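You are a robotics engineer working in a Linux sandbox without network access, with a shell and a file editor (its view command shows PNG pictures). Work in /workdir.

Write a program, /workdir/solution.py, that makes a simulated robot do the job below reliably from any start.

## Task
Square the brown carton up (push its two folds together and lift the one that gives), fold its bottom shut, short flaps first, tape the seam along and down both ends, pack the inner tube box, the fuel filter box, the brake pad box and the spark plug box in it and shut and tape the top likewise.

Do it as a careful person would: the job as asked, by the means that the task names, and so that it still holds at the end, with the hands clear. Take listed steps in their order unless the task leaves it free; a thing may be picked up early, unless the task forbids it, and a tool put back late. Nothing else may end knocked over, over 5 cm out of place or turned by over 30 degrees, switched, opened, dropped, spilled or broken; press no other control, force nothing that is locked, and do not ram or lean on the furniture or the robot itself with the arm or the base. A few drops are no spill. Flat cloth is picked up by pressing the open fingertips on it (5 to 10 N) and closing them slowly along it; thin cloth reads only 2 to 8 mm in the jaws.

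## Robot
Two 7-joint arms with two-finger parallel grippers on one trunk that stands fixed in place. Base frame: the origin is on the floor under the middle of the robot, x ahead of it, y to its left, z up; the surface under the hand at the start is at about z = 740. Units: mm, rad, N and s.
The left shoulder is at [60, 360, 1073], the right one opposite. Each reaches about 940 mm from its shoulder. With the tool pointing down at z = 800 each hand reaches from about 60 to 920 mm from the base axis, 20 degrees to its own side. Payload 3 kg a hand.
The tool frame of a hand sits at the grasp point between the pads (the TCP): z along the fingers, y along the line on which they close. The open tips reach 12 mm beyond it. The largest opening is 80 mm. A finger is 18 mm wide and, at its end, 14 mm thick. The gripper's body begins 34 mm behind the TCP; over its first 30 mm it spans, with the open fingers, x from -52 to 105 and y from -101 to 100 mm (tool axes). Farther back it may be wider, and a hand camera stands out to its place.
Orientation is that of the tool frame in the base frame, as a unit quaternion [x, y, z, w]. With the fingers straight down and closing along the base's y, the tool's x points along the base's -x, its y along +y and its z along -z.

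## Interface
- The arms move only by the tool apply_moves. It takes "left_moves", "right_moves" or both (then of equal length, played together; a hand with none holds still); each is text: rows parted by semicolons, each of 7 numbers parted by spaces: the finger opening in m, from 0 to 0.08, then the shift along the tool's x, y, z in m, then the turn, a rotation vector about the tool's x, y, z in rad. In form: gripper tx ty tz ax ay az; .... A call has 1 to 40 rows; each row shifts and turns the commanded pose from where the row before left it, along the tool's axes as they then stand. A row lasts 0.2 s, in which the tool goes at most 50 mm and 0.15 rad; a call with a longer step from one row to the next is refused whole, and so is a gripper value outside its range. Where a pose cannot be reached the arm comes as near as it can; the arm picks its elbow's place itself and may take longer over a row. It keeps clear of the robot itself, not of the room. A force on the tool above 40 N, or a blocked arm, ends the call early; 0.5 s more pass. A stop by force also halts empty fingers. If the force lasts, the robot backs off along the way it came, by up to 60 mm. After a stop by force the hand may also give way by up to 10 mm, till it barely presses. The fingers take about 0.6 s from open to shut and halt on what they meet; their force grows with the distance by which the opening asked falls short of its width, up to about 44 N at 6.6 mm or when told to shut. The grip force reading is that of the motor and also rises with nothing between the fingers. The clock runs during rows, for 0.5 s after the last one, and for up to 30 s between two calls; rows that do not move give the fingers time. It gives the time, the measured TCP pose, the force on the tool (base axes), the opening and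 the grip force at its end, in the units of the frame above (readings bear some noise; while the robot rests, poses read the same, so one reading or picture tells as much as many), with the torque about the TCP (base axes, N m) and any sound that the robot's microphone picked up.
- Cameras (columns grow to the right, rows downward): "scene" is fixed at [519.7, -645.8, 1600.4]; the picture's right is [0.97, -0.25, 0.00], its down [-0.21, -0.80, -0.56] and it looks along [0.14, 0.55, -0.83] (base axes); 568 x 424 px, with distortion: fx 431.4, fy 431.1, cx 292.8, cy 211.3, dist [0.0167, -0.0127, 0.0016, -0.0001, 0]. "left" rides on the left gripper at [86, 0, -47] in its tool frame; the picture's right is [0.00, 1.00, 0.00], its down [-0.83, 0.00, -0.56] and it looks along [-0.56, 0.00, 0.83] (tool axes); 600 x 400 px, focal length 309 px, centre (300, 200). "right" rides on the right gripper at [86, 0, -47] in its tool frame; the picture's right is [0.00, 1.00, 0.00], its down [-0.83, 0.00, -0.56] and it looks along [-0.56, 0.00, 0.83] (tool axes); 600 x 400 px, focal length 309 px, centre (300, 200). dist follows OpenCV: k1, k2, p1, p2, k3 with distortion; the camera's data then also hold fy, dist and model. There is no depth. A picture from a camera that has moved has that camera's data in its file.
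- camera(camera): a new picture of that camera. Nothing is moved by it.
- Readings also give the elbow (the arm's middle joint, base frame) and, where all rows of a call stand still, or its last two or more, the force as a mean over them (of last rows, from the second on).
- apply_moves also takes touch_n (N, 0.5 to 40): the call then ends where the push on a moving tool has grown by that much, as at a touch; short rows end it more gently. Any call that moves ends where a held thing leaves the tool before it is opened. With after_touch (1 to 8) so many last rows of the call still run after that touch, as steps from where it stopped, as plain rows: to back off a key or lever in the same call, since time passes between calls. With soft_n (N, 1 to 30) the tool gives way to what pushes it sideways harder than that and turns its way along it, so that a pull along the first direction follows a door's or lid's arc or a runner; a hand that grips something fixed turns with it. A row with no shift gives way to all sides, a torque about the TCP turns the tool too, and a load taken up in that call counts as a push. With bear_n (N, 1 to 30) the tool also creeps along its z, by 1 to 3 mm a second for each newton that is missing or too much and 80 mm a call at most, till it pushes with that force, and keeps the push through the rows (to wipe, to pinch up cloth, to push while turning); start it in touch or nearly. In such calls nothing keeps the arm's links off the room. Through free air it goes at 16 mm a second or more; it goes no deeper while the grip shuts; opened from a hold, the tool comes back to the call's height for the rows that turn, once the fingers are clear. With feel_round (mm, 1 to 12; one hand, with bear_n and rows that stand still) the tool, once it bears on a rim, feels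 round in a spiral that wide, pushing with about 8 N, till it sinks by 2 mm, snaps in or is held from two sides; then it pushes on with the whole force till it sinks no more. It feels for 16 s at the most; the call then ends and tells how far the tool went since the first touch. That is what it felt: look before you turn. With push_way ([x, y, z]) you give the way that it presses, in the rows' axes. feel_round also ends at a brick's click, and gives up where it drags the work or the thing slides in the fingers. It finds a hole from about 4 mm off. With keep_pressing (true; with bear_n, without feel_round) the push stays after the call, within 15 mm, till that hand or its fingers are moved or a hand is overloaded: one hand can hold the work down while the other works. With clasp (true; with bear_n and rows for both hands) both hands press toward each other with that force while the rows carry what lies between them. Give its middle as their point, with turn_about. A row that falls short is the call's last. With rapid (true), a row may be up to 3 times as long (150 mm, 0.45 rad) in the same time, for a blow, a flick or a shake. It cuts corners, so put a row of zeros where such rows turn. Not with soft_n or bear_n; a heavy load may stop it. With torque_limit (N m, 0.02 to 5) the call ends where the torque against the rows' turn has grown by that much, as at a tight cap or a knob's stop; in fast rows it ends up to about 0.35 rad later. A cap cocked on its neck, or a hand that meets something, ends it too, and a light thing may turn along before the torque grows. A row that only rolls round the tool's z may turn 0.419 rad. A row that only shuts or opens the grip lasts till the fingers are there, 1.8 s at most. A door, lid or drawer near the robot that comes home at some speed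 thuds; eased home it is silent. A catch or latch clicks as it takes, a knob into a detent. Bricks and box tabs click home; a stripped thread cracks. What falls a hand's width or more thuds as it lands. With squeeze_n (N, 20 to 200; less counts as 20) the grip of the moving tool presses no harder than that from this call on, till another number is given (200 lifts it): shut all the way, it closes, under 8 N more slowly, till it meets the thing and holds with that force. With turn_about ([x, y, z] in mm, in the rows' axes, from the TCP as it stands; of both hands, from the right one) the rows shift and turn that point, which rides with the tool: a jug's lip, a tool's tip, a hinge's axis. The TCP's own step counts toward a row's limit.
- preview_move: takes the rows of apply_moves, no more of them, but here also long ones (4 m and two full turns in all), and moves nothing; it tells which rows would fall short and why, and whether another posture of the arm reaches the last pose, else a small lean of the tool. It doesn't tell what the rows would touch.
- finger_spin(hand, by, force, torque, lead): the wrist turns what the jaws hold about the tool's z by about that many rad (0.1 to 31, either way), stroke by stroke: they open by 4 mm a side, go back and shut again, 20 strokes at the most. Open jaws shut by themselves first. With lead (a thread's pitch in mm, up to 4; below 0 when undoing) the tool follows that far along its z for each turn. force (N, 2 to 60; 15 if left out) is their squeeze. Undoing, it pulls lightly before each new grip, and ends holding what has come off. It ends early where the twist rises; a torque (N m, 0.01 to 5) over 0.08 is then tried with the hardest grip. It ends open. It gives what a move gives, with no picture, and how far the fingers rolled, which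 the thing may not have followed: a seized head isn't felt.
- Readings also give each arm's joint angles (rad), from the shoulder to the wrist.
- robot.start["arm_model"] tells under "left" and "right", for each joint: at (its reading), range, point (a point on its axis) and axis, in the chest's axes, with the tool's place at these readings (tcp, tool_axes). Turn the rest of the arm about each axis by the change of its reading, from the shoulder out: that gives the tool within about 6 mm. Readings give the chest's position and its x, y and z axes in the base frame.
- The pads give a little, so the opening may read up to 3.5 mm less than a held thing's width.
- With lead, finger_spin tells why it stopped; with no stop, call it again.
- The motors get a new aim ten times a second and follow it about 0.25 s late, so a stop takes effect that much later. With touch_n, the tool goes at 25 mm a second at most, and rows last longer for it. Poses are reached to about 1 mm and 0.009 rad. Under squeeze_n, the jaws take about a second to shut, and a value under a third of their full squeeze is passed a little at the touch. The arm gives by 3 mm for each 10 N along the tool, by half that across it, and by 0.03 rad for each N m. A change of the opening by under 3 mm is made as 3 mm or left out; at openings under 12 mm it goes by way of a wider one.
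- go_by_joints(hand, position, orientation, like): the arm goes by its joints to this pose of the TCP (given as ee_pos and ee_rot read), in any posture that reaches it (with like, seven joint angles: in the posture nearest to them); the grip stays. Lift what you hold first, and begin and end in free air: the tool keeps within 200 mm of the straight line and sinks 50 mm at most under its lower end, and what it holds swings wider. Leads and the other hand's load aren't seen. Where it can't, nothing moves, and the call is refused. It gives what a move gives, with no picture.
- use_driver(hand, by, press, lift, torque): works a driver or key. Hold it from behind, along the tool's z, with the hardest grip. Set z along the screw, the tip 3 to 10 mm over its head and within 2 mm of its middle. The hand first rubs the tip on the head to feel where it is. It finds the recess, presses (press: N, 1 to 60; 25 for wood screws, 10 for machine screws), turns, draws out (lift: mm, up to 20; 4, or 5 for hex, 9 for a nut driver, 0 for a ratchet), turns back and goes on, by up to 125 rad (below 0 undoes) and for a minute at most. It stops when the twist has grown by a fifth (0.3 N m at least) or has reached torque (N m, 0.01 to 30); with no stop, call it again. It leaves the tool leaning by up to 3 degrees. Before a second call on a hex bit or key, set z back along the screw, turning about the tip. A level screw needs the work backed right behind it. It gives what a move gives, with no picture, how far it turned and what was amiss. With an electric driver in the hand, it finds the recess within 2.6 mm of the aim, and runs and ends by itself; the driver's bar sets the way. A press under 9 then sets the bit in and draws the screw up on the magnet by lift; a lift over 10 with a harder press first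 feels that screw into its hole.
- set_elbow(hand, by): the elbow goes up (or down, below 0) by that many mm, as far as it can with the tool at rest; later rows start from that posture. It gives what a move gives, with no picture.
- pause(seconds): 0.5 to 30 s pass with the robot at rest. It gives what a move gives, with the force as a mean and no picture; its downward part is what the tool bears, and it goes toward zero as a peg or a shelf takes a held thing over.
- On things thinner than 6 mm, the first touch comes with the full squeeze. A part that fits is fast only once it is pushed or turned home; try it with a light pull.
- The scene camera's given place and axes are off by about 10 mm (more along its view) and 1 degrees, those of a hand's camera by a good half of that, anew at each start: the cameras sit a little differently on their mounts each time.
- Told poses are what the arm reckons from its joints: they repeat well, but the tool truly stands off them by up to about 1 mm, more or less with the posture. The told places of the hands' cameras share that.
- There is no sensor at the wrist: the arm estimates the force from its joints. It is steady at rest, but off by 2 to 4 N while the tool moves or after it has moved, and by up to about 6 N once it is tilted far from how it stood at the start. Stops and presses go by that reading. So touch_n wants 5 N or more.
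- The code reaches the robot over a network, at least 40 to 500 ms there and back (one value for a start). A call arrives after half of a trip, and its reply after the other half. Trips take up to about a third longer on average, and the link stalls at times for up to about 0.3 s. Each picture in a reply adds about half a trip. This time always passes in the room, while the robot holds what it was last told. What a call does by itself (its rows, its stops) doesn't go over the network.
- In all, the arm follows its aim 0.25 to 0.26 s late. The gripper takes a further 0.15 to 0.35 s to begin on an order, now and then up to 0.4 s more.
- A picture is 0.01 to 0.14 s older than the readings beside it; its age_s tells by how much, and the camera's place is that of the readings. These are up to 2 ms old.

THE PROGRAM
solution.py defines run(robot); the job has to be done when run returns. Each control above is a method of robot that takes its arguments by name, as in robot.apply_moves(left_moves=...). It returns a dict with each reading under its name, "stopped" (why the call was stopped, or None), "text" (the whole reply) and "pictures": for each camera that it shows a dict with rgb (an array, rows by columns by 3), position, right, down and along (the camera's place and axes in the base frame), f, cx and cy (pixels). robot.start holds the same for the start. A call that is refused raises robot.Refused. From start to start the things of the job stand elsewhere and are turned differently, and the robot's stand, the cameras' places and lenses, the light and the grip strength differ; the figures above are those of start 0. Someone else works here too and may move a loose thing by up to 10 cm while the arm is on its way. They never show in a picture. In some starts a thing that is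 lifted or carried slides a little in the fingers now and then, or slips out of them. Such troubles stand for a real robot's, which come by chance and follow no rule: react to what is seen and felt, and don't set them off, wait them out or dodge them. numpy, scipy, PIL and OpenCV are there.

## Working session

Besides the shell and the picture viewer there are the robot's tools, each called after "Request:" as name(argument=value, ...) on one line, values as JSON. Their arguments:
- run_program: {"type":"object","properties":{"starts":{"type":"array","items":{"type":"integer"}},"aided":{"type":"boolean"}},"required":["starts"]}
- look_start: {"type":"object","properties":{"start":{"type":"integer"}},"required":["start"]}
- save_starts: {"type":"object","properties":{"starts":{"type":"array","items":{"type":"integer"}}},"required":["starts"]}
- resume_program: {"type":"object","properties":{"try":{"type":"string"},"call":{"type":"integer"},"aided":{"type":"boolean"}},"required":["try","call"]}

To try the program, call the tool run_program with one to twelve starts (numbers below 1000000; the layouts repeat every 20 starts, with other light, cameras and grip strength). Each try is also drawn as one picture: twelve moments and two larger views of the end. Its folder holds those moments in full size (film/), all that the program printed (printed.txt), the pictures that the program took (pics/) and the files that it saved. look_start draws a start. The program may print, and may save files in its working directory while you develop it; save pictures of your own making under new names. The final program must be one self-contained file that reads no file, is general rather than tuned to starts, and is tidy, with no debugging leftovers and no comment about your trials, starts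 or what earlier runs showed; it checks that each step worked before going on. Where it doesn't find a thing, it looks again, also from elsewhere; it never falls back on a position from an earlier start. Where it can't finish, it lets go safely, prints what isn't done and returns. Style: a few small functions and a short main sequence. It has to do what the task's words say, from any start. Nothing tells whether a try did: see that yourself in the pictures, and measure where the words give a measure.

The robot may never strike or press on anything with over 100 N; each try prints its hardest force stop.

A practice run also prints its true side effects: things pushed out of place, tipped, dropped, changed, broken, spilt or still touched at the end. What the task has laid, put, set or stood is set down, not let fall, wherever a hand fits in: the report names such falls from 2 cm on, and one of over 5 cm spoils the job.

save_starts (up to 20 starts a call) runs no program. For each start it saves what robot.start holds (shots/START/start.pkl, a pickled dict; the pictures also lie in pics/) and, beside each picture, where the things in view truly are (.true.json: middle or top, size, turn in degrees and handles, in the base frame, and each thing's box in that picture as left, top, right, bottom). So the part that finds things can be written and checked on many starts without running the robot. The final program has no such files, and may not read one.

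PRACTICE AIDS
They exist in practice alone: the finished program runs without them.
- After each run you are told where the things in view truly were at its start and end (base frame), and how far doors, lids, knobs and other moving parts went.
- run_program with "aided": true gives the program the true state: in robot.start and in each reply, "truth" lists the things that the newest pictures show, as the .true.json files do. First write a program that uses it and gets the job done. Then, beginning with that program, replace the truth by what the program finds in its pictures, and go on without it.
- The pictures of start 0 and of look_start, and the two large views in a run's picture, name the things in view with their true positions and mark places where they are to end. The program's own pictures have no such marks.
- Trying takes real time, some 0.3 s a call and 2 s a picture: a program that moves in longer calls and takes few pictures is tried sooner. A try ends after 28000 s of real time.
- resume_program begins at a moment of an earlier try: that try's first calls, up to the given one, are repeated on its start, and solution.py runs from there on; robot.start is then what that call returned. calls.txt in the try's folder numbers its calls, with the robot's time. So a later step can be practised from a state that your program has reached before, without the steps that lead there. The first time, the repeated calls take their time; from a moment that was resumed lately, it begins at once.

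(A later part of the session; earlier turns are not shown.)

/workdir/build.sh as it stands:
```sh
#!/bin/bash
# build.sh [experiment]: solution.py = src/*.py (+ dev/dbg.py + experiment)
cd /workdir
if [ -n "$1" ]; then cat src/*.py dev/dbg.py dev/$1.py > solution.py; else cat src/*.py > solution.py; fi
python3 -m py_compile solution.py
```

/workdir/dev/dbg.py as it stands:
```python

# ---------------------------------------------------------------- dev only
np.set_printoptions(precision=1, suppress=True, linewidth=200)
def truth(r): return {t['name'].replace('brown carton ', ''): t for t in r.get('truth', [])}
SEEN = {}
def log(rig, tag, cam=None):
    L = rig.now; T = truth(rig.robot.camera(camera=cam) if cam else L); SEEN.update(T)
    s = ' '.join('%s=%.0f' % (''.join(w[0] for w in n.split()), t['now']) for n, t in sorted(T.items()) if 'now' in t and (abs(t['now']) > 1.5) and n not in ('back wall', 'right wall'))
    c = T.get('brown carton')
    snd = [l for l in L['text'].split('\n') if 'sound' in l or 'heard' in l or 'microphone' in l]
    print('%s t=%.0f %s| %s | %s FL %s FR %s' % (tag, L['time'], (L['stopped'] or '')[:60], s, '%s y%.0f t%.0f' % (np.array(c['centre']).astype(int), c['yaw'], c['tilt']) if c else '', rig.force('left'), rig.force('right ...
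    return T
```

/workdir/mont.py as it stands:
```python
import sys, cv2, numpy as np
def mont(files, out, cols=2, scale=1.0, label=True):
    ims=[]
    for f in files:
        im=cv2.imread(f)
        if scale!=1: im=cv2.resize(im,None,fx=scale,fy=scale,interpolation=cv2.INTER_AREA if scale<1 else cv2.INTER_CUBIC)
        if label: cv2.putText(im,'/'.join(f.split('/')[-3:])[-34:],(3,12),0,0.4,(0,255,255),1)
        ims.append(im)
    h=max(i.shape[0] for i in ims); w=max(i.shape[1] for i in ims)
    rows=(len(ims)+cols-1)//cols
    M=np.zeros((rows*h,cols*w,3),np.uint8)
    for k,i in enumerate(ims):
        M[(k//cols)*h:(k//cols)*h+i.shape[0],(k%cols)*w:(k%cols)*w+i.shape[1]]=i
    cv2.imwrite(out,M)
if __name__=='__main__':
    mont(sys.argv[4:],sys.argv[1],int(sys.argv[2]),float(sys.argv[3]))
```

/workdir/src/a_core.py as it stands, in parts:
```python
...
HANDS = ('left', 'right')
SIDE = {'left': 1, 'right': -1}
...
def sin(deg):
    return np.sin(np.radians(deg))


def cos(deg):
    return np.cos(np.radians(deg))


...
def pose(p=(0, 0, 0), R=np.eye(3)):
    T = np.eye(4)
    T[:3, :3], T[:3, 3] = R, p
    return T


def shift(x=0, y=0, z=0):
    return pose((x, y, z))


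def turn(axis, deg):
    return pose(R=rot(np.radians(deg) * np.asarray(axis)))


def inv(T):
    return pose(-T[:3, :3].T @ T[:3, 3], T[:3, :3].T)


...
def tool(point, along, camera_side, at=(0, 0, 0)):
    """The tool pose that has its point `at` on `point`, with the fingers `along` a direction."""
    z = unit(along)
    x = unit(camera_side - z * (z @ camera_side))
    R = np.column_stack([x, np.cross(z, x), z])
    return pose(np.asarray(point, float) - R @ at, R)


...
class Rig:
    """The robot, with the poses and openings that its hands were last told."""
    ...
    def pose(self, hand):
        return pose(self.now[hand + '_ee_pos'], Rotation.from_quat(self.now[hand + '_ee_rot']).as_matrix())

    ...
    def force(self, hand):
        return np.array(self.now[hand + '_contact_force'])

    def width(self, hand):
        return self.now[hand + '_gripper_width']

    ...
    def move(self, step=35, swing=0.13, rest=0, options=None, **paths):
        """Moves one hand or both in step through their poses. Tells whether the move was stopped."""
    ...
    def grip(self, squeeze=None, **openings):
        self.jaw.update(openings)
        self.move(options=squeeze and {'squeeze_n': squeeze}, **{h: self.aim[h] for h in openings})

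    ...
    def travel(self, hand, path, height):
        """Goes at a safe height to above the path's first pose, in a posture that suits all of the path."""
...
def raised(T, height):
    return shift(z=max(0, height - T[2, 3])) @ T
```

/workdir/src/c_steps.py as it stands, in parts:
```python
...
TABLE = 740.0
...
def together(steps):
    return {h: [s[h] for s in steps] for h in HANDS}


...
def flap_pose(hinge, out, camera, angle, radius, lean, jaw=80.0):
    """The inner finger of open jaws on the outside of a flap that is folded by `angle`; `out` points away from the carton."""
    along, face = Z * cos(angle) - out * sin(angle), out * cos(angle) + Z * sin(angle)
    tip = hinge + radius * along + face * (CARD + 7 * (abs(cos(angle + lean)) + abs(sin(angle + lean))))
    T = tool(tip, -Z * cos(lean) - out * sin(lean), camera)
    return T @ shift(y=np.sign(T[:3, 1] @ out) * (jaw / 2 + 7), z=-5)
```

Request:
resume_program(try="033_start12", call=75, aided=true)

```text
start 12: the program ran to its end; ended at 151 s after 19 calls; force stops 0; side effects: pc carton left bottom is still touched; pc carton right bottom is still touched; pc carton front bottom is still touched; picture: runs/035_start12/film.png
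truly, at the start (base frame, mm): brown carton middle [626.0, -163.0, 742.0], turned -88.0 degrees; inner tube box middle [749.0, 35.0, 762.0], turned 157.0 degrees; brown carton inside top [577.0, -165.0, 818.0], turned -88.0 degrees; fuel filter box middle [789.0, 131.0, 760.0], turned 7.0 degrees; brake pad box middle [557.0, 145.0, 751.0], turned -106.0 degrees; spark plug box middle [561.0, 24.0, 753.0], turned 146.0 degrees; brown carton back bottom flap middle [537.0, -316.0, 751.0], turned to 0.0 degrees (shut 90.0, open 0.0); brown carton right bottom flap middle [542.0, -346.0, 744.0], turned to -0.0 degrees (shut 90.0, open 0.0); brown carton back wall middle [631.0, -313.0, 751.0], turned to 178.0 degrees (shut 90.0, open 0.0); brown carton right wall middle [632.0, -344.0, 744.0], turned to 2.0 degrees (shut 90.0, open 0.0); brown carton front bottom flap middle [532.0, -167.0, 742.0], turned to 0.0 degrees (shut 90.0, open 0.0); brown carton back top flap middle [725.0, -310.0, 751.0], turned to 0.0 degrees (shut 90.0, open 0.0); brown carton right top flap middle [722.0, -340.0, 744.0], turned to -0.0 degrees (shut 90.0, open 0.0); brown carton left bottom flap middle [535.0, -136.0, 748.0], turned to 0.0 degrees (shut 90.0, open 0.0); brown carton left wall middle [625.0, -133.0, 748.0], turned to 2.0 degrees (shut 90.0, open 0.0); blue tape gun middle [673.0, -565.0, 769.0], turned 20.0 degrees
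truly, at the end (base frame, mm): brown carton middle [579.0, -188.0, 871.0], turned -178.0 degrees; inner tube box middle [749.0, 35.0, 762.0], turned 157.0 degrees; brown carton inside top [582.0, -265.0, 921.0], turned -178.0 degrees; fuel filter box middle [789.0, 131.0, 760.0], turned 7.0 degrees; brown carton front bottom flap middle [580.0, -216.0, 954.0], turned to 45.9 degrees (shut 90.0, open 0.0); brown carton back bottom flap middle [578.0, -343.0, 965.0], turned to -1.4 degrees (shut 90.0, open 0.0); brown carton right bottom flap middle [510.0, -269.0, 919.0], turned to 95.6 degrees (shut 90.0, open 0.0); brown carton back wall middle [578.0, -342.0, 871.0], turned to 92.6 degrees (shut 90.0, open 0.0); brown carton left bottom flap middle [647.0, -261.0, 919.0], turned to 95.3 degrees (shut 90.0, open 0.0); brown carton right wall middle [472.0, -269.0, 871.0], turned to 87.4 degrees (shut 90.0, open 0.0); brown carton left wall middle [685.0, -261.0, 871.0], turned to 87.4 degrees (shut 90.0, open 0.0); brown carton back top flap middle [578.0, -336.0, 777.0], turned to 8.5 degrees (shut 90.0, open 0.0); brown carton right top flap middle [472.0, -268.0, 781.0], turned to 0.0 degrees (shut 90.0, open 0.0); brown carton left top flap middle [685.0, -261.0, 781.0], turned to 0.0 degrees (shut 90.0, open 0.0); blue tape gun middle [673.0, -565.0, 769.0], turned 20.0 degrees; leaflet middle [965.0, -202.0, 873.0], turned -82.0 degrees
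truly, parts that move: brown carton back bottom flap turns from 90 (shut) to 0 (open) degrees: 0 at the start, -1.5 to 0 on the way, -1.4 at the end; brown carton right bottom flap turns from 90 (shut) to 0 (open) degrees: -0 at the start, -0 to 95.6 on the way, 95.6 at the end; brown carton back wall turns from 90 (shut) to 0 (open) degrees: 178 at the start, 92.6 to 178 on the way, 92.6 at the end; brown carton right wall turns from 90 (shut) to 0 (open) degrees: 2 at the start, 2 to 87.4 on the way, 87.4 at the end; brown carton front bottom flap turns from 90 (shut) to 0 (open) degrees: 0 at the start, -1.5 to 45.9 on the way, 45.9 at the end; brown carton back top flap turns from 90 (shut) to 0 (open) degrees: 0 at the start, 0 to 9 on the way, 8.5 at the end; brown carton right top flap turns from 90 (shut) to 0 (open) degrees: -0 at the start, -0 to -0 on the way, 0 at the end; brown carton left bottom flap turns from 90 (shut) to 0 (open) degrees: 0 at the start, 0 to 95.3 on the way, 95.3 at the end
      travel left ease 0.66 best -9.00 None
      travel right ease 0.34 best 0.81 [ 1.7 -0.7 -1.4  2.1 -0.7  1.3 -0.9]
hold 30 t=140 | lbf=67 lw=87 rbf=70 | [ 578 -171  871] y-178 t90 FL [-1.5 -1.   1. ] FR [ 0.3 -0.8  2.4]
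hold 15 t=141 | lbf=75 lw=87 rbf=76 | [ 578 -171  871] y-178 t90 FL [-1.4 -0.7  1. ] FR [-0.2 -0.5  2.9]
hold 8 t=142 | lbf=81 lw=87 rbf=82 | [ 577 -171  871] y-178 t90 FL [-1.6 -0.7  1. ] FR [-0.1 -0.6  3.9]
hold 3 t=142 | lbf=86 lw=87 rbf=86 | [ 577 -171  871] y-178 t90 FL [-1.5 -0.8  0.9] FR [-0.8  0.3  2.8]
hold -2 t=143 | lbf=90 lw=87 rbf=90 | [ 577 -171  871] y-178 t90 FL [-1.4 -0.6  1. ] FR [ 0.9 -0.7  3.7]
hold -7 t=144 | lbf=95 lw=87 rbf=95 | [ 577 -171  871] y-178 t90 FL [-1.6 -0.6  1.1] FR [0.3 1.  4.7]
held t=144 | lbf=95 lw=87 rbf=95 | [ 577 -171  871] y-178 t90 FL [-1.6 -0.6  1.1] FR [0.3 1.  4.7]
fold 0 t=145 | lbf=95 lw=87 rbf=95 | [ 577 -171  871] y-178 t90 FL [-0.6 -1.1  0.6] FR [1.1 1.4 4.5]
fold 20 t=146 | btf=4 fbf=10 lbf=95 lw=87 rbf=95 | [ 578 -178  872] y-178 t90 FL [0.5 3.3 1.4] FR [ 1.6 -2.6  3.5]
fold 40 t=147 | btf=9 fbf=18 ftf=-2 lbf=95 lw=87 rbf=95 | [ 579 -189  871] y-178 t90 FL [0.5 2.5 8.4] FR [-1.7 -1.7  3.8]
fold 60 t=149 | btf=9 fbf=35 lbf=94 lw=87 rbf=94 | [ 579 -189  871] y-178 t90 FL [1.6 1.2 8.3] FR [-0.9  0.6  3.4]
fold 75 t=149 | btf=9 fbf=42 lbf=94 lw=87 rbf=94 | [ 579 -188  871] y-178 t90 FL [-0.4  0.  11.8] FR [-0.6  1.8  3.2]
fold 90 t=150 | btf=8 fbf=45 lbf=95 lw=87 rbf=95 | [ 579 -187  871] y-178 t90 FL [-1.   2.  20.8] FR [-0.4 -0.2  1.4]
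fold 100 t=151 | btf=8 fbf=46 lbf=95 lw=87 rbf=96 | [ 579 -188  871] y-178 t90 FL [-2.4  5.7 27.2] FR [-0.2 -3.2  1.1]
```

```bash
cd /workdir; cat > dev/e6.py <<'E'
def run(robot):
    rig = Rig(robot)
    F = pose((578, -247.5, 927)) @ turn(Z, 2)
    def S(angle, r, lean=15, up=0):
        return {h: F @ shift(z=up) @ flap_pose(np.array([-s * 105, 0, -3.5]), -s * X, s * (Y * cos(15) - X * sin(15)), angle, r, lean) for h, s in SIDE.items()}
    rig.jaw.update(left=80, right=80)
    rig.move(**S(55, 48))
    for a, r, lean in ((155, 36, 6), (165, 35, 3), (175, 34, 0), (185, 34, 0), (195, 34, 0)):
        rig.move(step=10, **together([S(60, 46), S(90, 40), S(125, 38, 12), S(145, 37, 8), S(a, r, lean)])); log(rig, 'fold %d' % a)
        big = max(abs(rig.force(h)).max() for h in HANDS) > 20
        rig.move(step=10, **together([S(145, 37, 8), S(125, 38, 12), S(90, 40), S(55, 48)])); log(rig, 'back')
        if big: break
    rig.move(**S(40, 48, up=90)); log(rig, 'up', 'scene')
E
./build.sh e6
```

```text
(no output)
```

Request:
resume_program(try="033_start12", call=75, aided=true)

```text
start 12: the program ran to its end; ended at 159 s after 13 calls; force stops 0; side effects: none; picture: runs/036_start12/film.png
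truly, at the start (base frame, mm): brown carton middle [626.0, -163.0, 742.0], turned -88.0 degrees; inner tube box middle [749.0, 35.0, 762.0], turned 157.0 degrees; brown carton inside top [577.0, -165.0, 818.0], turned -88.0 degrees; fuel filter box middle [789.0, 131.0, 760.0], turned 7.0 degrees; brake pad box middle [557.0, 145.0, 751.0], turned -106.0 degrees; spark plug box middle [561.0, 24.0, 753.0], turned 146.0 degrees; brown carton back bottom flap middle [537.0, -316.0, 751.0], turned to 0.0 degrees (shut 90.0, open 0.0); brown carton right bottom flap middle [542.0, -346.0, 744.0], turned to -0.0 degrees (shut 90.0, open 0.0); brown carton back wall middle [631.0, -313.0, 751.0], turned to 178.0 degrees (shut 90.0, open 0.0); brown carton right wall middle [632.0, -344.0, 744.0], turned to 2.0 degrees (shut 90.0, open 0.0); brown carton front bottom flap middle [532.0, -167.0, 742.0], turned to 0.0 degrees (shut 90.0, open 0.0); brown carton back top flap middle [725.0, -310.0, 751.0], turned to 0.0 degrees (shut 90.0, open 0.0); brown carton right top flap middle [722.0, -340.0, 744.0], turned to -0.0 degrees (shut 90.0, open 0.0); brown carton left bottom flap middle [535.0, -136.0, 748.0], turned to 0.0 degrees (shut 90.0, open 0.0); brown carton left wall middle [625.0, -133.0, 748.0], turned to 2.0 degrees (shut 90.0, open 0.0); blue tape gun middle [673.0, -565.0, 769.0], turned 20.0 degrees
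truly, at the end (base frame, mm): brown carton middle [569.0, -170.0, 871.0], turned -170.0 degrees; inner tube box middle [749.0, 35.0, 762.0], turned 157.0 degrees; brown carton inside top [582.0, -246.0, 921.0], turned -170.0 degrees; fuel filter box middle [789.0, 131.0, 760.0], turned 7.0 degrees; brake pad box middle [557.0, 145.0, 751.0], turned -106.0 degrees; brown carton left bottom flap middle [648.0, -233.0, 918.0], turned to 98.6 degrees (shut 90.0, open 0.0); brown carton right bottom flap middle [512.0, -259.0, 918.0], turned to 98.3 degrees (shut 90.0, open 0.0); brown carton back bottom flap middle [592.0, -323.0, 965.0], turned to -1.4 degrees (shut 90.0, open 0.0); brown carton front bottom flap middle [568.0, -169.0, 965.0], turned to -1.4 degrees (shut 90.0, open 0.0); brown carton left wall middle [686.0, -228.0, 871.0], turned to 88.6 degrees (shut 90.0, open 0.0); brown carton right wall middle [475.0, -265.0, 871.0], turned to 88.6 degrees (shut 90.0, open 0.0); brown carton back wall middle [592.0, -322.0, 871.0], turned to 91.4 degrees (shut 90.0, open 0.0); brown carton left top flap middle [686.0, -228.0, 782.0], turned to 0.0 degrees (shut 90.0, open 0.0); brown carton right top flap middle [475.0, -265.0, 782.0], turned to 0.0 degrees (shut 90.0, open 0.0); brown carton back top flap middle [592.0, -321.0, 778.0], turned to 1.1 degrees (shut 90.0, open 0.0); brown carton front top flap middle [569.0, -171.0, 778.0], turned to 0.5 degrees (shut 90.0, open 0.0)
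truly, parts that move: brown carton back bottom flap turns from 90 (shut) to 0 (open) degrees: 0 at the start, -1.5 to 0 on the way, -1.4 at the end; brown carton right bottom flap turns from 90 (shut) to 0 (open) degrees: -0 at the start, -0 to 172 on the way, 98.3 at the end; brown carton back wall turns from 90 (shut) to 0 (open) degrees: 178 at the start, 80.1 to 178 on the way, 91.4 at the end; brown carton right wall turns from 90 (shut) to 0 (open) degrees: 2 at the start, 2 to 99.9 on the way, 88.6 at the end; brown carton front bottom flap turns from 90 (shut) to 0 (open) degrees: 0 at the start, -1.5 to 0 on the way, -1.4 at the end; brown carton back top flap turns from 90 (shut) to 0 (open) degrees: 0 at the start, 0 to 1.1 on the way, 1.1 at the end; brown carton right top flap turns from 90 (shut) to 0 (open) degrees: -0 at the start, -0 to -0 on the way, 0 at the end; brown carton left bottom flap turns from 90 (shut) to 0 (open) degrees: 0 at the start, 0 to 172 on the way, 98.6 at the end
fold 155 t=133 | lbf=154 lw=87 rbf=148 | [ 578 -170  871] y-177 t90 FL [3.7 0.  3.8] FR [-3.1  0.   5.3]
back t=135 | lbf=80 lw=87 rbf=77 | [ 579 -170  871] y-178 t90 FL [-0.7 -1.2 -0.7] FR [-0.4 -1.4  0.6]
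fold 165 t=138 | lbf=162 lw=87 rbf=160 | [ 579 -170  871] y-177 t90 FL [1.9 0.1 5.3] FR [-3.1 -1.3  3.9]
back t=141 | lbf=96 lw=87 rbf=97 | [ 580 -171  871] y-178 t90 FL [-0.4 -1.   0.4] FR [-0.1 -0.9  0.4]
fold 175 t=143 | lbf=171 lw=87 rbf=171 | [ 580 -170  871] y-177 t90 FL [ 2.3 -0.5  4.1] FR [-3.1 -0.8  3.1]
back t=146 | lbf=105 lw=87 rbf=106 | [ 579 -170  871] y-178 t90 FL [ 0.3 -1.3  0. ] FR [ 0.2 -0.1 -0.1]
fold 185 t=149 | ftf=2 lbf=172 lw=91 rbf=172 | [ 576 -169  871] y-177 t90 FL [16.8 -2.5  3.8] FR [-15.8  -0.7   7.1]
back t=152 | lbf=95 lw=89 rbf=94 | [ 574 -170  871] y-176 t90 FL [-1.4  1.1  0.5] FR [-0.5 -0.7 -0.5]
fold 195 t=155 | lbf=172 lw=100 rbf=172 | [ 563 -171  871] y-175 t90 FL [22.   0.2  6.1] FR [-24.1  -0.4  11.6]
back t=158 | lbf=99 lw=89 rbf=98 | [ 569 -170  871] y-170 t90 FL [-0.8 -0.9  2. ] FR [-0.3 -0.6 -0.3]
up t=159 | lbf=99 lw=89 rbf=98 | [ 569 -170  871] y-170 t90 FL [ 0.4 -1.4  0.2] FR [ 0.3 -0.9 -0.4]
```

```bash
cd /workdir; sed -n 76,82p runs/036_start12/calls.txt
cat > dev/e7.py <<'E'
GRIP = shift(-42, -17, -2) @ tool((0, 0, 0), -Z, -X)
HELD = shift(-42, -17, -2) @ turn(Y, -18.5) @ tool((0, 0, 0), -Z, -X)
def gun_pose(F, x, z, psi):
    return F @ shift(x, 0, z) @ turn(Y, -psi) @ pose(R=np.column_stack([-Z, X, -Y])) @ shift(-141.5, 50.5, 0) @ HELD
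def run(robot):
    rig = Rig(robot)
    F = pose((582, -248, 927)) @ turn(Z, 2)
    def S(angle, r, lean=35, up=0):
        return {h: F @ shift(z=up) @ flap_pose(np.array([0, s * 75, 0]), s * Y, -X, angle, r, lean) for h, s in SIDE.items()}
    A = ((-15, 60, 10), (0, 60, 10), (20, 56, 15), (40, 52, 20), (60, 48, 30), (75, 44, 35), (90, 42, 35), (96, 42, 35), (104, 42, 35))
    arc = [S(*a) for a in A]
    rig.jaw.update(left=80, right=80)
    rig.move(**{h: shift(z=90) @ rig.aim[h] for h in HANDS})
    rig.move(left=shift(y=160, z=20) @ rig.aim['left'], right=shift(y=-160, z=20) @ rig.aim['right'])
    for h in HANDS: rig.travel(h, [S(*A[0], up=50)[h]] + [a[h] for a in arc], TABLE + 320)
    rig.move(**arc[0]); log(rig, 'beside', 'scene')
    for a, p in zip(A[1:], arc[1:]):
        if rig.move(step=10, **p): break
        log(rig, 'fold %d' % a[0])
        if max(abs(rig.force(h)).max() for h in HANDS) > 22: break
    rig.move(step=15, **together([S(75, 44, 35), S(40, 52, 25), S(25, 56, 20), S(25, 56, 20, 50)])); log(rig, 'released')
    gun = pose((673, -565, 769)) @ turn(Z, 20)
    rig.jaw['right'] = 60
    rig.travel('right', [shift(z=60) @ gun @ GRIP, gun @ GRIP], TABLE + 300)
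    rig.move(right=shift(z=40) @ gun @ GRIP); rig.move(step=15, right=gun @ GRIP)
    rig.grip(right=0); print(rig.width('right'), rig.now['right_grasp_force'])
    rig.move(step=15, right=shift(z=80) @ gun @ GRIP); log(rig, 'lifted')
    def hold(z, lean=25): return F @ shift(-80, 0, 3.5 + z) @ turn(Y, -lean) @ tool((0, 0, 0), -Z, -X, at=(9, 0, 12))
    rig.travel('left', [hold(70), hold(0)], TABLE + 300)
    for z in (45, 20, 5, 0, -3):
        rig.move(step=12, left=hold(z)); log(rig, 'hold %d' % z)
    way = [gun_pose(F, 150, -45, 5), gun_pose(F, 120, 15, 10), gun_pose(F, -120, 15, 25), gun_pose(F, -120, -50, 48), gun_pose(F, -125, -50, 28)]
    rig.move(right=raised(rig.aim['right'], TABLE + 330))
    rig.travel('right', [shift(y=-100) @ way[0]] + way, TABLE + 330)
    rig.move(right=[shift(y=-100) @ way[0], way[0]]); T = log(rig, 'gun at start', 'scene'); print(T.get('blue tape gun'), (way[0] @ inv(HELD))[:3])
    robot.camera(camera='left')
E
./build.sh e7
```

```text
76 130.1 s apply_moves
77 132.8 s apply_moves
78 135.1 s apply_moves
79 138.0 s apply_moves
80 140.7 s apply_moves
81 143.4 s apply_moves
82 146.1 s apply_moves
```

Request:
resume_program(try="036_start12", call=80, aided=true)

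```text
start 12: the program ran to its end; ended at 187 s after 31 calls; force stops 0; side effects: pc carton back bottom is still touched; pc carton front bottom is still touched; pc gun is still touched; picture: runs/037_start12/film.png
truly, at the start (base frame, mm): brown carton middle [626.0, -163.0, 742.0], turned -88.0 degrees; inner tube box middle [749.0, 35.0, 762.0], turned 157.0 degrees; brown carton inside top [577.0, -165.0, 818.0], turned -88.0 degrees; fuel filter box middle [789.0, 131.0, 760.0], turned 7.0 degrees; brake pad box middle [557.0, 145.0, 751.0], turned -106.0 degrees; spark plug box middle [561.0, 24.0, 753.0], turned 146.0 degrees; brown carton back bottom flap middle [537.0, -316.0, 751.0], turned to 0.0 degrees (shut 90.0, open 0.0); brown carton right bottom flap middle [542.0, -346.0, 744.0], turned to -0.0 degrees (shut 90.0, open 0.0); brown carton back wall middle [631.0, -313.0, 751.0], turned to 178.0 degrees (shut 90.0, open 0.0); brown carton right wall middle [632.0, -344.0, 744.0], turned to 2.0 degrees (shut 90.0, open 0.0); brown carton front bottom flap middle [532.0, -167.0, 742.0], turned to 0.0 degrees (shut 90.0, open 0.0); brown carton back top flap middle [725.0, -310.0, 751.0], turned to 0.0 degrees (shut 90.0, open 0.0); brown carton right top flap middle [722.0, -340.0, 744.0], turned to -0.0 degrees (shut 90.0, open 0.0); brown carton left bottom flap middle [535.0, -136.0, 748.0], turned to 0.0 degrees (shut 90.0, open 0.0); brown carton left wall middle [625.0, -133.0, 748.0], turned to 2.0 degrees (shut 90.0, open 0.0); blue tape gun middle [673.0, -565.0, 769.0], turned 20.0 degrees
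truly, at the end (base frame, mm): brown carton middle [580.0, -172.0, 871.0], turned -178.0 degrees; inner tube box middle [749.0, 35.0, 762.0], turned 157.0 degrees; brown carton inside top [582.0, -248.0, 921.0], turned -178.0 degrees; fuel filter box middle [789.0, 131.0, 760.0], turned 7.0 degrees; brake pad box middle [557.0, 145.0, 751.0], turned -106.0 degrees; spark plug box middle [561.0, 24.0, 753.0], turned 146.0 degrees; brown carton right bottom flap middle [511.0, -252.0, 924.0], turned to 89.5 degrees (shut 90.0, open 0.0); blue tape gun middle [771.0, -256.0, 1027.0], turned -75.0 degrees; brown carton back bottom flap middle [578.0, -287.0, 932.0], turned to 82.4 degrees (shut 90.0, open 0.0); brown carton right wall middle [473.0, -252.0, 871.0], turned to 88.0 degrees (shut 90.0, open 0.0); brown carton front bottom flap middle [581.0, -210.0, 931.0], turned to 83.8 degrees (shut 90.0, open 0.0); brown carton back wall middle [580.0, -325.0, 871.0], turned to 92.0 degrees (shut 90.0, open 0.0); brown carton left bottom flap middle [648.0, -245.0, 924.0], turned to 89.5 degrees (shut 90.0, open 0.0); brown carton right top flap middle [473.0, -252.0, 782.0], turned to 0.0 degrees (shut 90.0, open 0.0); brown carton left wall middle [687.0, -245.0, 871.0], turned to 88.0 degrees (shut 90.0, open 0.0); brown carton back top flap middle [580.0, -325.0, 778.0], turned to 1.0 degrees (shut 90.0, open 0.0)
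truly, parts that move: brown carton back bottom flap turns from 90 (shut) to 0 (open) degrees: 0 at the start, -1.5 to 90.3 on the way, 82.4 at the end; brown carton right bottom flap turns from 90 (shut) to 0 (open) degrees: -0 at the start, -0 to 160 on the way, 89.5 at the end; brown carton back wall turns from 90 (shut) to 0 (open) degrees: 178 at the start, 91.9 to 178 on the way, 92 at the end; brown carton right wall turns from 90 (shut) to 0 (open) degrees: 2 at the start, 2 to 88.1 on the way, 88 at the end; brown carton front bottom flap turns from 90 (shut) to 0 (open) degrees: 0 at the start, -1.5 to 90.3 on the way, 83.8 at the end; brown carton back top flap turns from 90 (shut) to 0 (open) degrees: 0 at the start, 0 to 1.7 on the way, 1 at the end; brown carton right top flap turns from 90 (shut) to 0 (open) degrees: -0 at the start, -0 to -0 on the way, 0 at the end; brown carton left bottom flap turns from 90 (shut) to 0 (open) degrees: 0 at the start, 0 to 161.8 on the way, 89.5 at the end
 -9.00 None
      travel right ease 0.59 best -9.00 None
beside t=152 | lbf=96 lw=87 rbf=97 | [ 580 -171  871] y-178 t90 FL [-1.2 -0.2  0.2] FR [-0.4  0.6  1. ]
fold 0 t=153 | lbf=92 lw=87 rbf=94 | [ 579 -172  872] y-177 t90 FL [0.1 0.9 1.4] FR [ 0.2 -0.3  1.1]
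fold 20 t=154 | bbf=16 fbf=16 lbf=87 lw=88 rbf=87 | [ 580 -171  871] y-178 t90 FL [-2.2  5.7  1. ] FR [ 0.4 -7.4  1.7]
fold 40 t=155 | bbf=36 fbf=37 lbf=88 lw=88 rbf=88 | [ 580 -171  871] y-178 t90 FL [-0.7  6.1  1.3] FR [-0.9 -6.6  2.8]
fold 60 t=156 | bbf=57 fbf=56 lbf=89 lw=88 rbf=89 | [ 580 -172  871] y-178 t90 FL [0.1 8.2 1.9] FR [ 0.7 -6.1  3.5]
fold 75 t=157 | bbf=68 fbf=67 lbf=89 lw=88 rbf=89 | [ 580 -172  871] y-178 t90 FL [1.9 4.4 4.7] FR [ 0.2 -3.6  7.1]
fold 90 t=158 | bbf=83 fbf=83 lbf=90 lw=88 rbf=90 | [ 580 -172  871] y-178 t90 FL [1.2 3.3 4.6] FR [-0.3 -2.8  6.7]
fold 96 t=159 | bbf=89 fbf=89 lbf=90 lw=88 rbf=90 | [ 580 -172  871] y-178 t90 FL [2.2 2.5 4.8] FR [-0.3 -2.1  6.9]
fold 104 t=160 | bbf=90 btf=2 fbf=90 lbf=90 lw=88 rbf=90 | [ 580 -172  871] y-178 t90 FL [ 2.1  2.6 10.6] FR [-2.9 -3.8 20.5]
released t=163 | bbf=46 fbf=46 lbf=88 lw=88 rbf=88 | [ 580 -172  871] y-178 t90 FL [-0.3 -1.9  0. ] FR [-0.7  1.   0.4]
      travel right ease 0.55 best -9.00 None
22.0 42.7
lifted t=171 | bbf=46 fbf=46 lbf=88 lw=88 rbf=88 | [ 580 -172  871] y-178 t90 FL [-1.  -0.7  1. ] FR [-0.5 -0.6 -5. ]
      travel left ease 0.48 best -9.00 None
hold 45 t=175 | bbf=46 fbf=46 lbf=88 lw=88 rbf=88 | [ 580 -172  871] y-178 t90 FL [-0.7 -1.   2. ] FR [ 0.7 -0.1 -3.2]
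hold 20 t=176 | bbf=58 fbf=58 lbf=89 lw=88 rbf=89 | [ 580 -172  871] y-178 t90 FL [ 0.8 -0.8  8.4] FR [ 0.7 -0.2 -3.1]
hold 5 t=177 | bbf=72 fbf=73 lbf=89 lw=88 rbf=89 | [ 580 -172  871] y-178 t90 FL [ 0.7 -1.7 11.2] FR [ 0.7  0.1 -3.2]
hold 0 t=178 | bbf=79 fbf=80 lbf=89 lw=88 rbf=89 | [ 580 -172  871] y-178 t90 FL [-0.2 -1.3 12. ] FR [ 0.7  0.  -3.2]
hold -3 t=178 | bbf=82 fbf=83 lbf=90 lw=88 rbf=89 | [ 580 -172  871] y-178 t90 FL [-0.2 -0.6 14. ] FR [ 0.7 -0.1 -3.2]
      travel right ease 0.00 best 0.00 [ 2.2 -0.9 -2.1  1.4  0.5  1.3  1.2]
gun at start t=186 | bbf=82 fbf=84 lbf=90 lw=88 rbf=90 | [ 580 -172  871] y-178 t90 FL [ 0.7 -1.8 11.8] FR [ 0.6  1.4 -3.9]
{'name': 'blue tape gun', 'centre': [771.0, -256.0, 1028.0], 'size': [307.0, 125.0, 58.0], 'yaw': -75.0, 'tilt': 71, 'foot_top_z': [869.0, 1187.0], 'handles': [[745.0, -227.0, 1115.0]]} [[   0.1    1.     0.   769.9]
 [   0.     0.    -1.  -241.4]
 [  -1.     0.1    0.  1027.4]]
```

```bash
cd /workdir; tail -3 runs/037_start12/calls.txt; python3 mont.py v/a.png 2 1.1 $(ls runs/037_start12/pics/*.png | tail -2) runs/037_start12/film/11*.png; ls runs/037_start12/film/
```

```text
109 186.4 s apply_moves
110 186.5 s camera
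111 186.6 s camera
00_129s.png
01_138s.png
02_138s.png
03_147s.png
04_152s.png
05_160s.png
06_160s.png
07_169s.png
08_178s.png
09_187s.png
10_187s.png
11_187s.png
```

View /workdir/runs/037_start12/film.png

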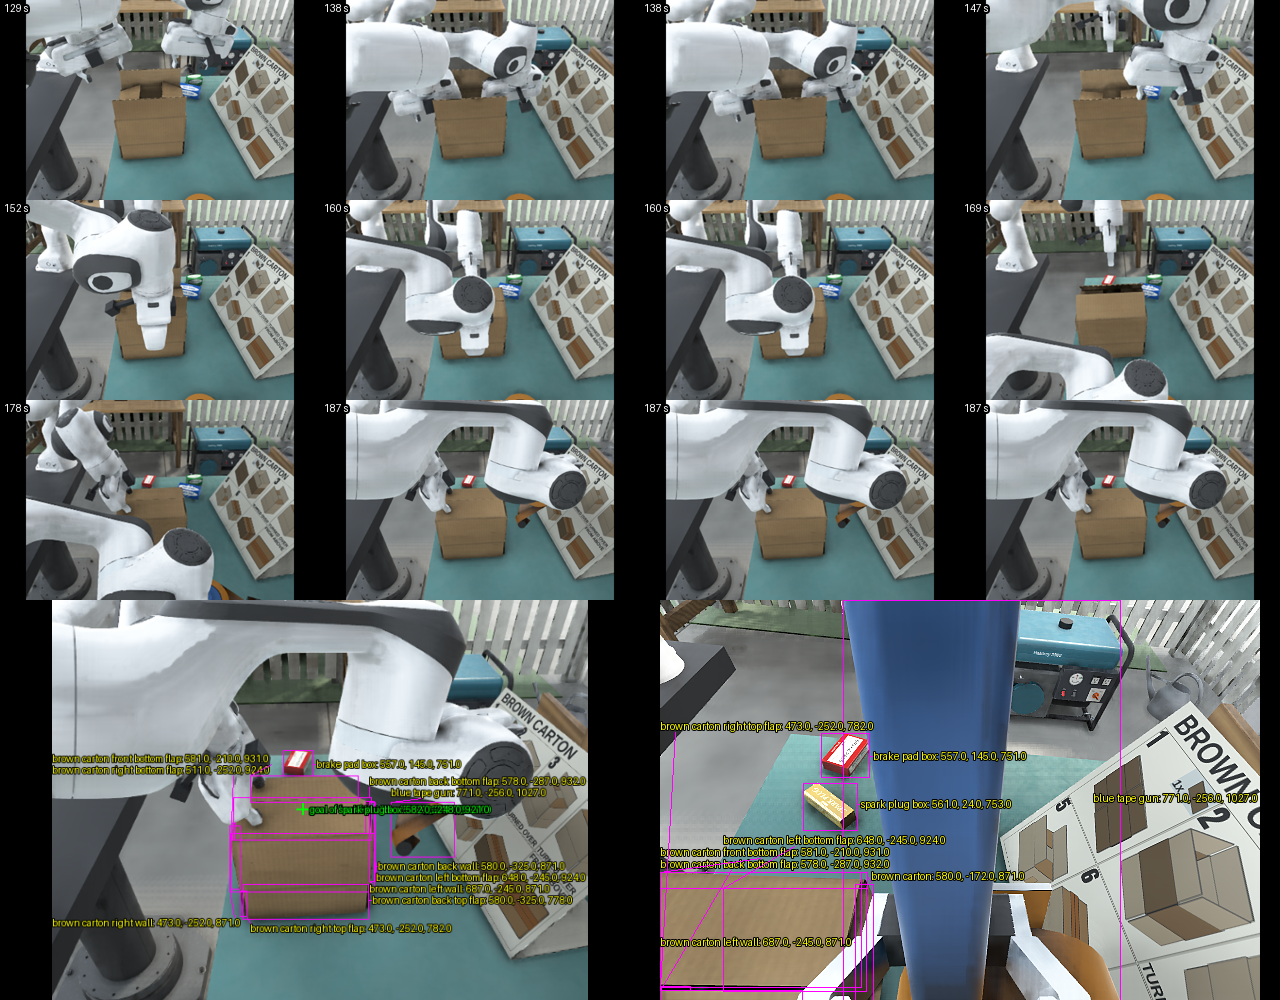

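```bash
cd /workdir; cat > dev/e8.py <<'E'
HELD = shift(-42, -17, -2) @ tool((0, 0, 0), -Z, -X)
def gun_pose(F, x, z, psi):
    return F @ shift(x, 0, z) @ turn(Y, -psi) @ pose(R=np.column_stack([-Z, X, -Y])) @ shift(-141.5, 50.5, 0) @ HELD
def run(robot):
    rig = Rig(robot); rig.jaw.update(right=0, left=80)
    F = pose((581, -248.5, 927)) @ turn(Z, 2)
    def hold(z, lean=25): return F @ shift(-80, 0, 3.5 + z) @ turn(Y, -lean) @ tool((0, 0, 0), -Z, -X, at=(9, 0, 12))
    rig.aim['left'] = shift(1, .5) @ hold(-3)
    for z in (-6, -8, -10):
        rig.move(step=12, left=hold(z)); log(rig, 'hold %d' % z)
    def G(x, z, psi, tag='', step=8, cam=None):
        rig.move(step=step, right=gun_pose(F, x, z, psi)); T = log(rig, '%s %d %d %d' % (tag, x, z, psi), cam)
        g = T.get('blue tape gun'); print('          ', g and np.array(g['centre']) - (rig.pose('right') @ inv(HELD))[:3, 3], (rig.pose('right') - rig.aim['right'])[:3, 3], [k for k in T if 'tape' in k and 'gun' not in k])
    G(145, -45, 5, 'start', 20)
    for x in (126, 122, 120, 118, 116): 
        G(x, -45, 5, 'press')
        if rig.force('right')[0] > 7: break
    G(x, -25, 5, 'up'); G(x, -4, 5, 'up')
    r = x - 108.5
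    for a in (30, 60, 90): G(108.5 + r * cos(a), -3 + (r + 4) * sin(a), 5 + a / 9, 'round')
    G(80, r + 1, 15, 'top'); G(50, r + 1, 15, 'top', cam='scene')
    robot.camera(camera='left'); robot.camera(camera='right')
    print(rig.now['text'][-300:])
E
./build.sh e8
```

```text
(no output)
```

Request:
resume_program(try="037_start12", call=109, aided=true)

```text
start 12: the program ran to its end; ended at 203 s after 19 calls; force stops 0; side effects: pc carton back bottom is still touched; pc carton front bottom is still touched; pc gun is still touched; picture: runs/038_start12/film.png
truly, at the start (base frame, mm): brown carton middle [626.0, -163.0, 742.0], turned -88.0 degrees; inner tube box middle [749.0, 35.0, 762.0], turned 157.0 degrees; brown carton inside top [577.0, -165.0, 818.0], turned -88.0 degrees; fuel filter box middle [789.0, 131.0, 760.0], turned 7.0 degrees; brake pad box middle [557.0, 145.0, 751.0], turned -106.0 degrees; spark plug box middle [561.0, 24.0, 753.0], turned 146.0 degrees; brown carton back bottom flap middle [537.0, -316.0, 751.0], turned to 0.0 degrees (shut 90.0, open 0.0); brown carton right bottom flap middle [542.0, -346.0, 744.0], turned to -0.0 degrees (shut 90.0, open 0.0); brown carton back wall middle [631.0, -313.0, 751.0], turned to 178.0 degrees (shut 90.0, open 0.0); brown carton right wall middle [632.0, -344.0, 744.0], turned to 2.0 degrees (shut 90.0, open 0.0); brown carton front bottom flap middle [532.0, -167.0, 742.0], turned to 0.0 degrees (shut 90.0, open 0.0); brown carton back top flap middle [725.0, -310.0, 751.0], turned to 0.0 degrees (shut 90.0, open 0.0); brown carton right top flap middle [722.0, -340.0, 744.0], turned to -0.0 degrees (shut 90.0, open 0.0); brown carton left bottom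 flap middle [535.0, -136.0, 748.0], turned to 0.0 degrees (shut 90.0, open 0.0); brown carton left wall middle [625.0, -133.0, 748.0], turned to 2.0 degrees (shut 90.0, open 0.0); blue tape gun middle [673.0, -565.0, 769.0], turned 20.0 degrees
truly, at the end (base frame, mm): brown carton middle [579.0, -172.0, 871.0], turned -178.0 degrees; inner tube box middle [749.0, 35.0, 762.0], turned 157.0 degrees; brown carton inside top [582.0, -249.0, 921.0], turned -178.0 degrees; fuel filter box middle [789.0, 131.0, 760.0], turned 7.0 degrees; spark plug box middle [561.0, 24.0, 753.0], turned 146.0 degrees; brown carton right bottom flap middle [510.0, -252.0, 923.0], turned to 90.2 degrees (shut 90.0, open 0.0); blue tape gun middle [649.0, -246.0, 1091.0], turned 1.0 degrees; brown carton right wall middle [472.0, -252.0, 871.0], turned to 88.1 degrees (shut 90.0, open 0.0); brown carton back bottom flap middle [578.0, -287.0, 927.0], turned to 90.2 degrees (shut 90.0, open 0.0); brown carton front bottom flap middle [580.0, -210.0, 927.0], turned to 90.3 degrees (shut 90.0, open 0.0); brown carton back wall middle [579.0, -326.0, 871.0], turned to 91.9 degrees (shut 90.0, open 0.0); brown carton left bottom flap middle [648.0, -246.0, 923.0], turned to 90.0 degrees (shut 90.0, open 0.0); brown carton right top flap middle [472.0, -252.0, 781.0], turned to 0.0 degrees (shut 90.0, open 0.0); brown carton left wall middle [686.0, -246.0, 871.0], turned to 88.1 degrees (shut 90.0, open 0.0); brown carton back top flap middle [579.0, -325.0, 778.0], turned to 1.1 degrees (shut 90.0, open 0.0); brown carton left top flap middle [686.0, -246.0, 782.0], turned to 0.0 degrees (shut 90.0, open 0.0)
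truly, parts that move: brown carton back bottom flap turns from 90 (shut) to 0 (open) degrees: 0 at the start, -1.5 to 90.3 on the way, 90.2 at the end; brown carton right bottom flap turns from 90 (shut) to 0 (open) degrees: -0 at the start, -0 to 96.7 on the way, 90.2 at the end; brown carton back wall turns from 90 (shut) to 0 (open) degrees: 178 at the start, 91.9 to 178 on the way, 91.9 at the end; brown carton right wall turns from 90 (shut) to 0 (open) degrees: 2 at the start, 2 to 88.1 on the way, 88.1 at the end; brown carton front bottom flap turns from 90 (shut) to 0 (open) degrees: 0 at the start, -1.5 to 90.3 on the way, 90.3 at the end; brown carton back top flap turns from 90 (shut) to 0 (open) degrees: 0 at the start, 0 to 1.7 on the way, 1.1 at the end; brown carton right top flap turns from 90 (shut) to 0 (open) degrees: -0 at the start, -0 to -0 on the way, 0 at the end; brown carton left bottom flap turns from 90 (shut) to 0 (open) degrees: 0 at the start, 0 to 96.1 on the way, 90 at the end
872] y-178 t90 FL [ 1.8  0.2 17.1] FR [ 1.6  2.  -4.6]
           [ 0.  -0.9 -1.7] [-0.   0.2  0.3] []
press 126 -45 5 t=191 | bbf=89 fbf=90 lbf=90 lw=88 rbf=90 | [ 580 -172  872] y-178 t90 FL [ 1.8  0.7 17.1] FR [ 2.   2.1 -3.3]
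           [ 0.3 -0.4 -1.8] [-0.2  0.5  0.4] []
press 122 -45 5 t=192 | bbf=90 fbf=90 lbf=90 lw=88 rbf=90 | [ 580 -172  871] y-178 t90 FL [ 1.8  0.4 17.1] FR [ 2.1  1.7 -3.9]
           [ 0.1 -1.  -1.5] [-0.   0.2  0.1] []
press 120 -45 5 t=193 | bbf=90 fbf=90 lbf=90 lw=88 rbf=90 | [ 580 -172  872] y-178 t90 FL [ 1.6  0.3 16.9] FR [ 2.4  2.7 -3.6]
           [ 0.2 -1.  -1.9] [-0.2  0.3  0.5] []
press 118 -45 5 t=194 | bbf=90 fbf=90 lbf=90 lw=88 rbf=90 | [ 580 -172  872] y-178 t90 FL [ 1.1  0.4 17.6] FR [ 2.9  2.2 -4.5]
           [ 0.8 -1.4 -1.7] [0.1 0.8 0.2] []
press 116 -45 5 t=194 | bbf=90 fbf=90 lbf=90 lw=88 rbf=90 | [ 579 -172  872] y-178 t90 FL [-0.4  1.  17.5] FR [ 4.1  1.3 -4.1]
           [ 0.3 -0.8 -2.3] [0.3 0.3 0.7] []
up 116 -25 5 t=196 | bbf=90 btf=2 fbf=90 lbf=90 lw=88 rbf=90 | [ 579 -172  872] y-178 t90 FL [-0.7  0.6 17.3] FR [ 5.2  2.1 -4.5]
           [ 0.8 -1.2 -1.9] [-0.1  0.6  0.3] []
up 116 -4 5 t=197 | bbf=90 btf=2 fbf=90 lbf=90 lw=88 rbf=90 | [ 579 -172  872] y-178 t90 FL [-1.1  0.9 17.3] FR [ 4.   2.4 -4.7]
           [ 0.5 -1.  -2.1] [ 0.2  0.5 -0.5] []
round 114 2 8 t=198 | bbf=90 btf=2 fbf=90 lbf=90 lw=88 rbf=90 | [ 579 -172  872] y-178 t90 FL [-1.   0.6 17.7] FR [ 5.   1.4 -3.5]
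           [ 0.8 -1.3 -2.2] [ 0.3  0.9 -0.2] []
round 112 6 11 t=199 | bbf=90 fbf=90 lbf=90 lw=88 rbf=90 | [ 580 -172  871] y-178 t90 FL [ 1.3 -0.5 15.7] FR [ 4.7  2.  -1.4] heard: rip
           [ 0.5 -0.7 -1.6] [ 0.2 -0.3  0.7] []
round 108 8 15 t=200 | bbf=90 fbf=90 lbf=90 lw=88 rbf=90 | [ 579 -172  872] y-178 t90 FL [-0.2  0.7 15.5] FR [ 6.1  1.4 -2. ]
           [ 0.2 -1.4 -1.3] [0.6 0.7 0.5] []
top 80 8 15 t=201 | bbf=90 fbf=90 lbf=90 lw=88 rbf=90 | [ 579 -172  872] y-178 t90 FL [ 1.4 -0.8 15.1] FR [8.1 2.8 2.3]
           [ 4.6 -1.   0.7] [1.6 0.3 1.8] []
top 50 8 15 t=202 | bbf=90 lbf=90 lw=88 rbf=90 | [ 579 -172  871] y-178 t90 FL [ 0.3  0.2 15.1] FR [ 4.9  2.5 10.4] heard: rip
           [ 4.8 -1.   0.8] [0.1 1.2 4.2] []
 -1.649, 2.079, 0.723, 1.065, 0.888]
right_elbow: [190.9, -601.1, 1250.1]
right joints allow a turn about the tool's z of: [1.396, -5.061]
chest position: [-0.4, 0.2, 1073.1]
chest axes: [[1.0, 0.0, 0.0004], [0.0, 1.0, -0.0002], [-0.0004, 0.0002, 1.0]]
heard: rip
stops so far: 1, the hardest at 40 N
```

```bash
cd /workdir; tail -4 runs/038_start12/calls.txt; python3 mont.py v/a.png 2 1.2 $(ls runs/038_start12/pics/*.png | tail -3) runs/038_start12/film/11*.png; head -12 runs/038_start12/printed.txt | cut -c1-200
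```

```text
125 202.5 s apply_moves
126 202.6 s camera
127 202.8 s camera
128 202.9 s camera
hold -6 t=187 | bbf=85 fbf=86 lbf=90 lw=88 rbf=90 | [ 580 -172  872] y-178 t90 FL [ 1.7 -0.4 14.1] FR [ 1.   1.6 -3.3]
hold -8 t=188 | bbf=87 fbf=88 lbf=90 lw=88 rbf=90 | [ 580 -172  872] y-178 t90 FL [ 2.  -0.1 14.7] FR [ 0.9  2.1 -3.1]
hold -10 t=189 | bbf=89 fbf=90 lbf=90 lw=88 rbf=90 | [ 580 -172  872] y-178 t90 FL [ 1.2  0.3 17. ] FR [ 0.9  2.  -3. ]
start 145 -45 5 t=190 | bbf=89 fbf=90 lbf=90 lw=88 rbf=90 | [ 580 -172  872] y-178 t90 FL [ 1.8  0.2 17.1] FR [ 1.6  2.  -4.6]
           [ 0.  -0.9 -1.7] [-0.   0.2  0.3] []
press 126 -45 5 t=191 | bbf=89 fbf=90 lbf=90 lw=88 rbf=90 | [ 580 -172  872] y-178 t90 FL [ 1.8  0.7 17.1] FR [ 2.   2.1 -3.3]
           [ 0.3 -0.4 -1.8] [-0.2  0.5  0.4] []
press 122 -45 5 t=192 | bbf=90 fbf=90 lbf=90 lw=88 rbf=90 | [ 580 -172  871] y-178 t90 FL [ 1.8  0.4 17.1] FR [ 2.1  1.7 -3.9]
           [ 0.1 -1.  -1.5] [-0.   0.2  0.1] []
press 120 -45 5 t=193 | bbf=90 fbf=90 lbf=90 lw=88 rbf=90 | [ 580 -172  872] y-178 t90 FL [ 1.6  0.3 16.9] FR [ 2.4  2.7 -3.6]
           [ 0.2 -1.  -1.9] [-0.2  0.3  0.5] []
press 118 -45 5 t=194 | bbf=90 fbf=90 lbf=90 lw=88 rbf=90 | [ 580 -172  872] y-178 t90 FL [ 1.1  0.4 17.6] FR [ 2.9  2.2 -4.5]
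```

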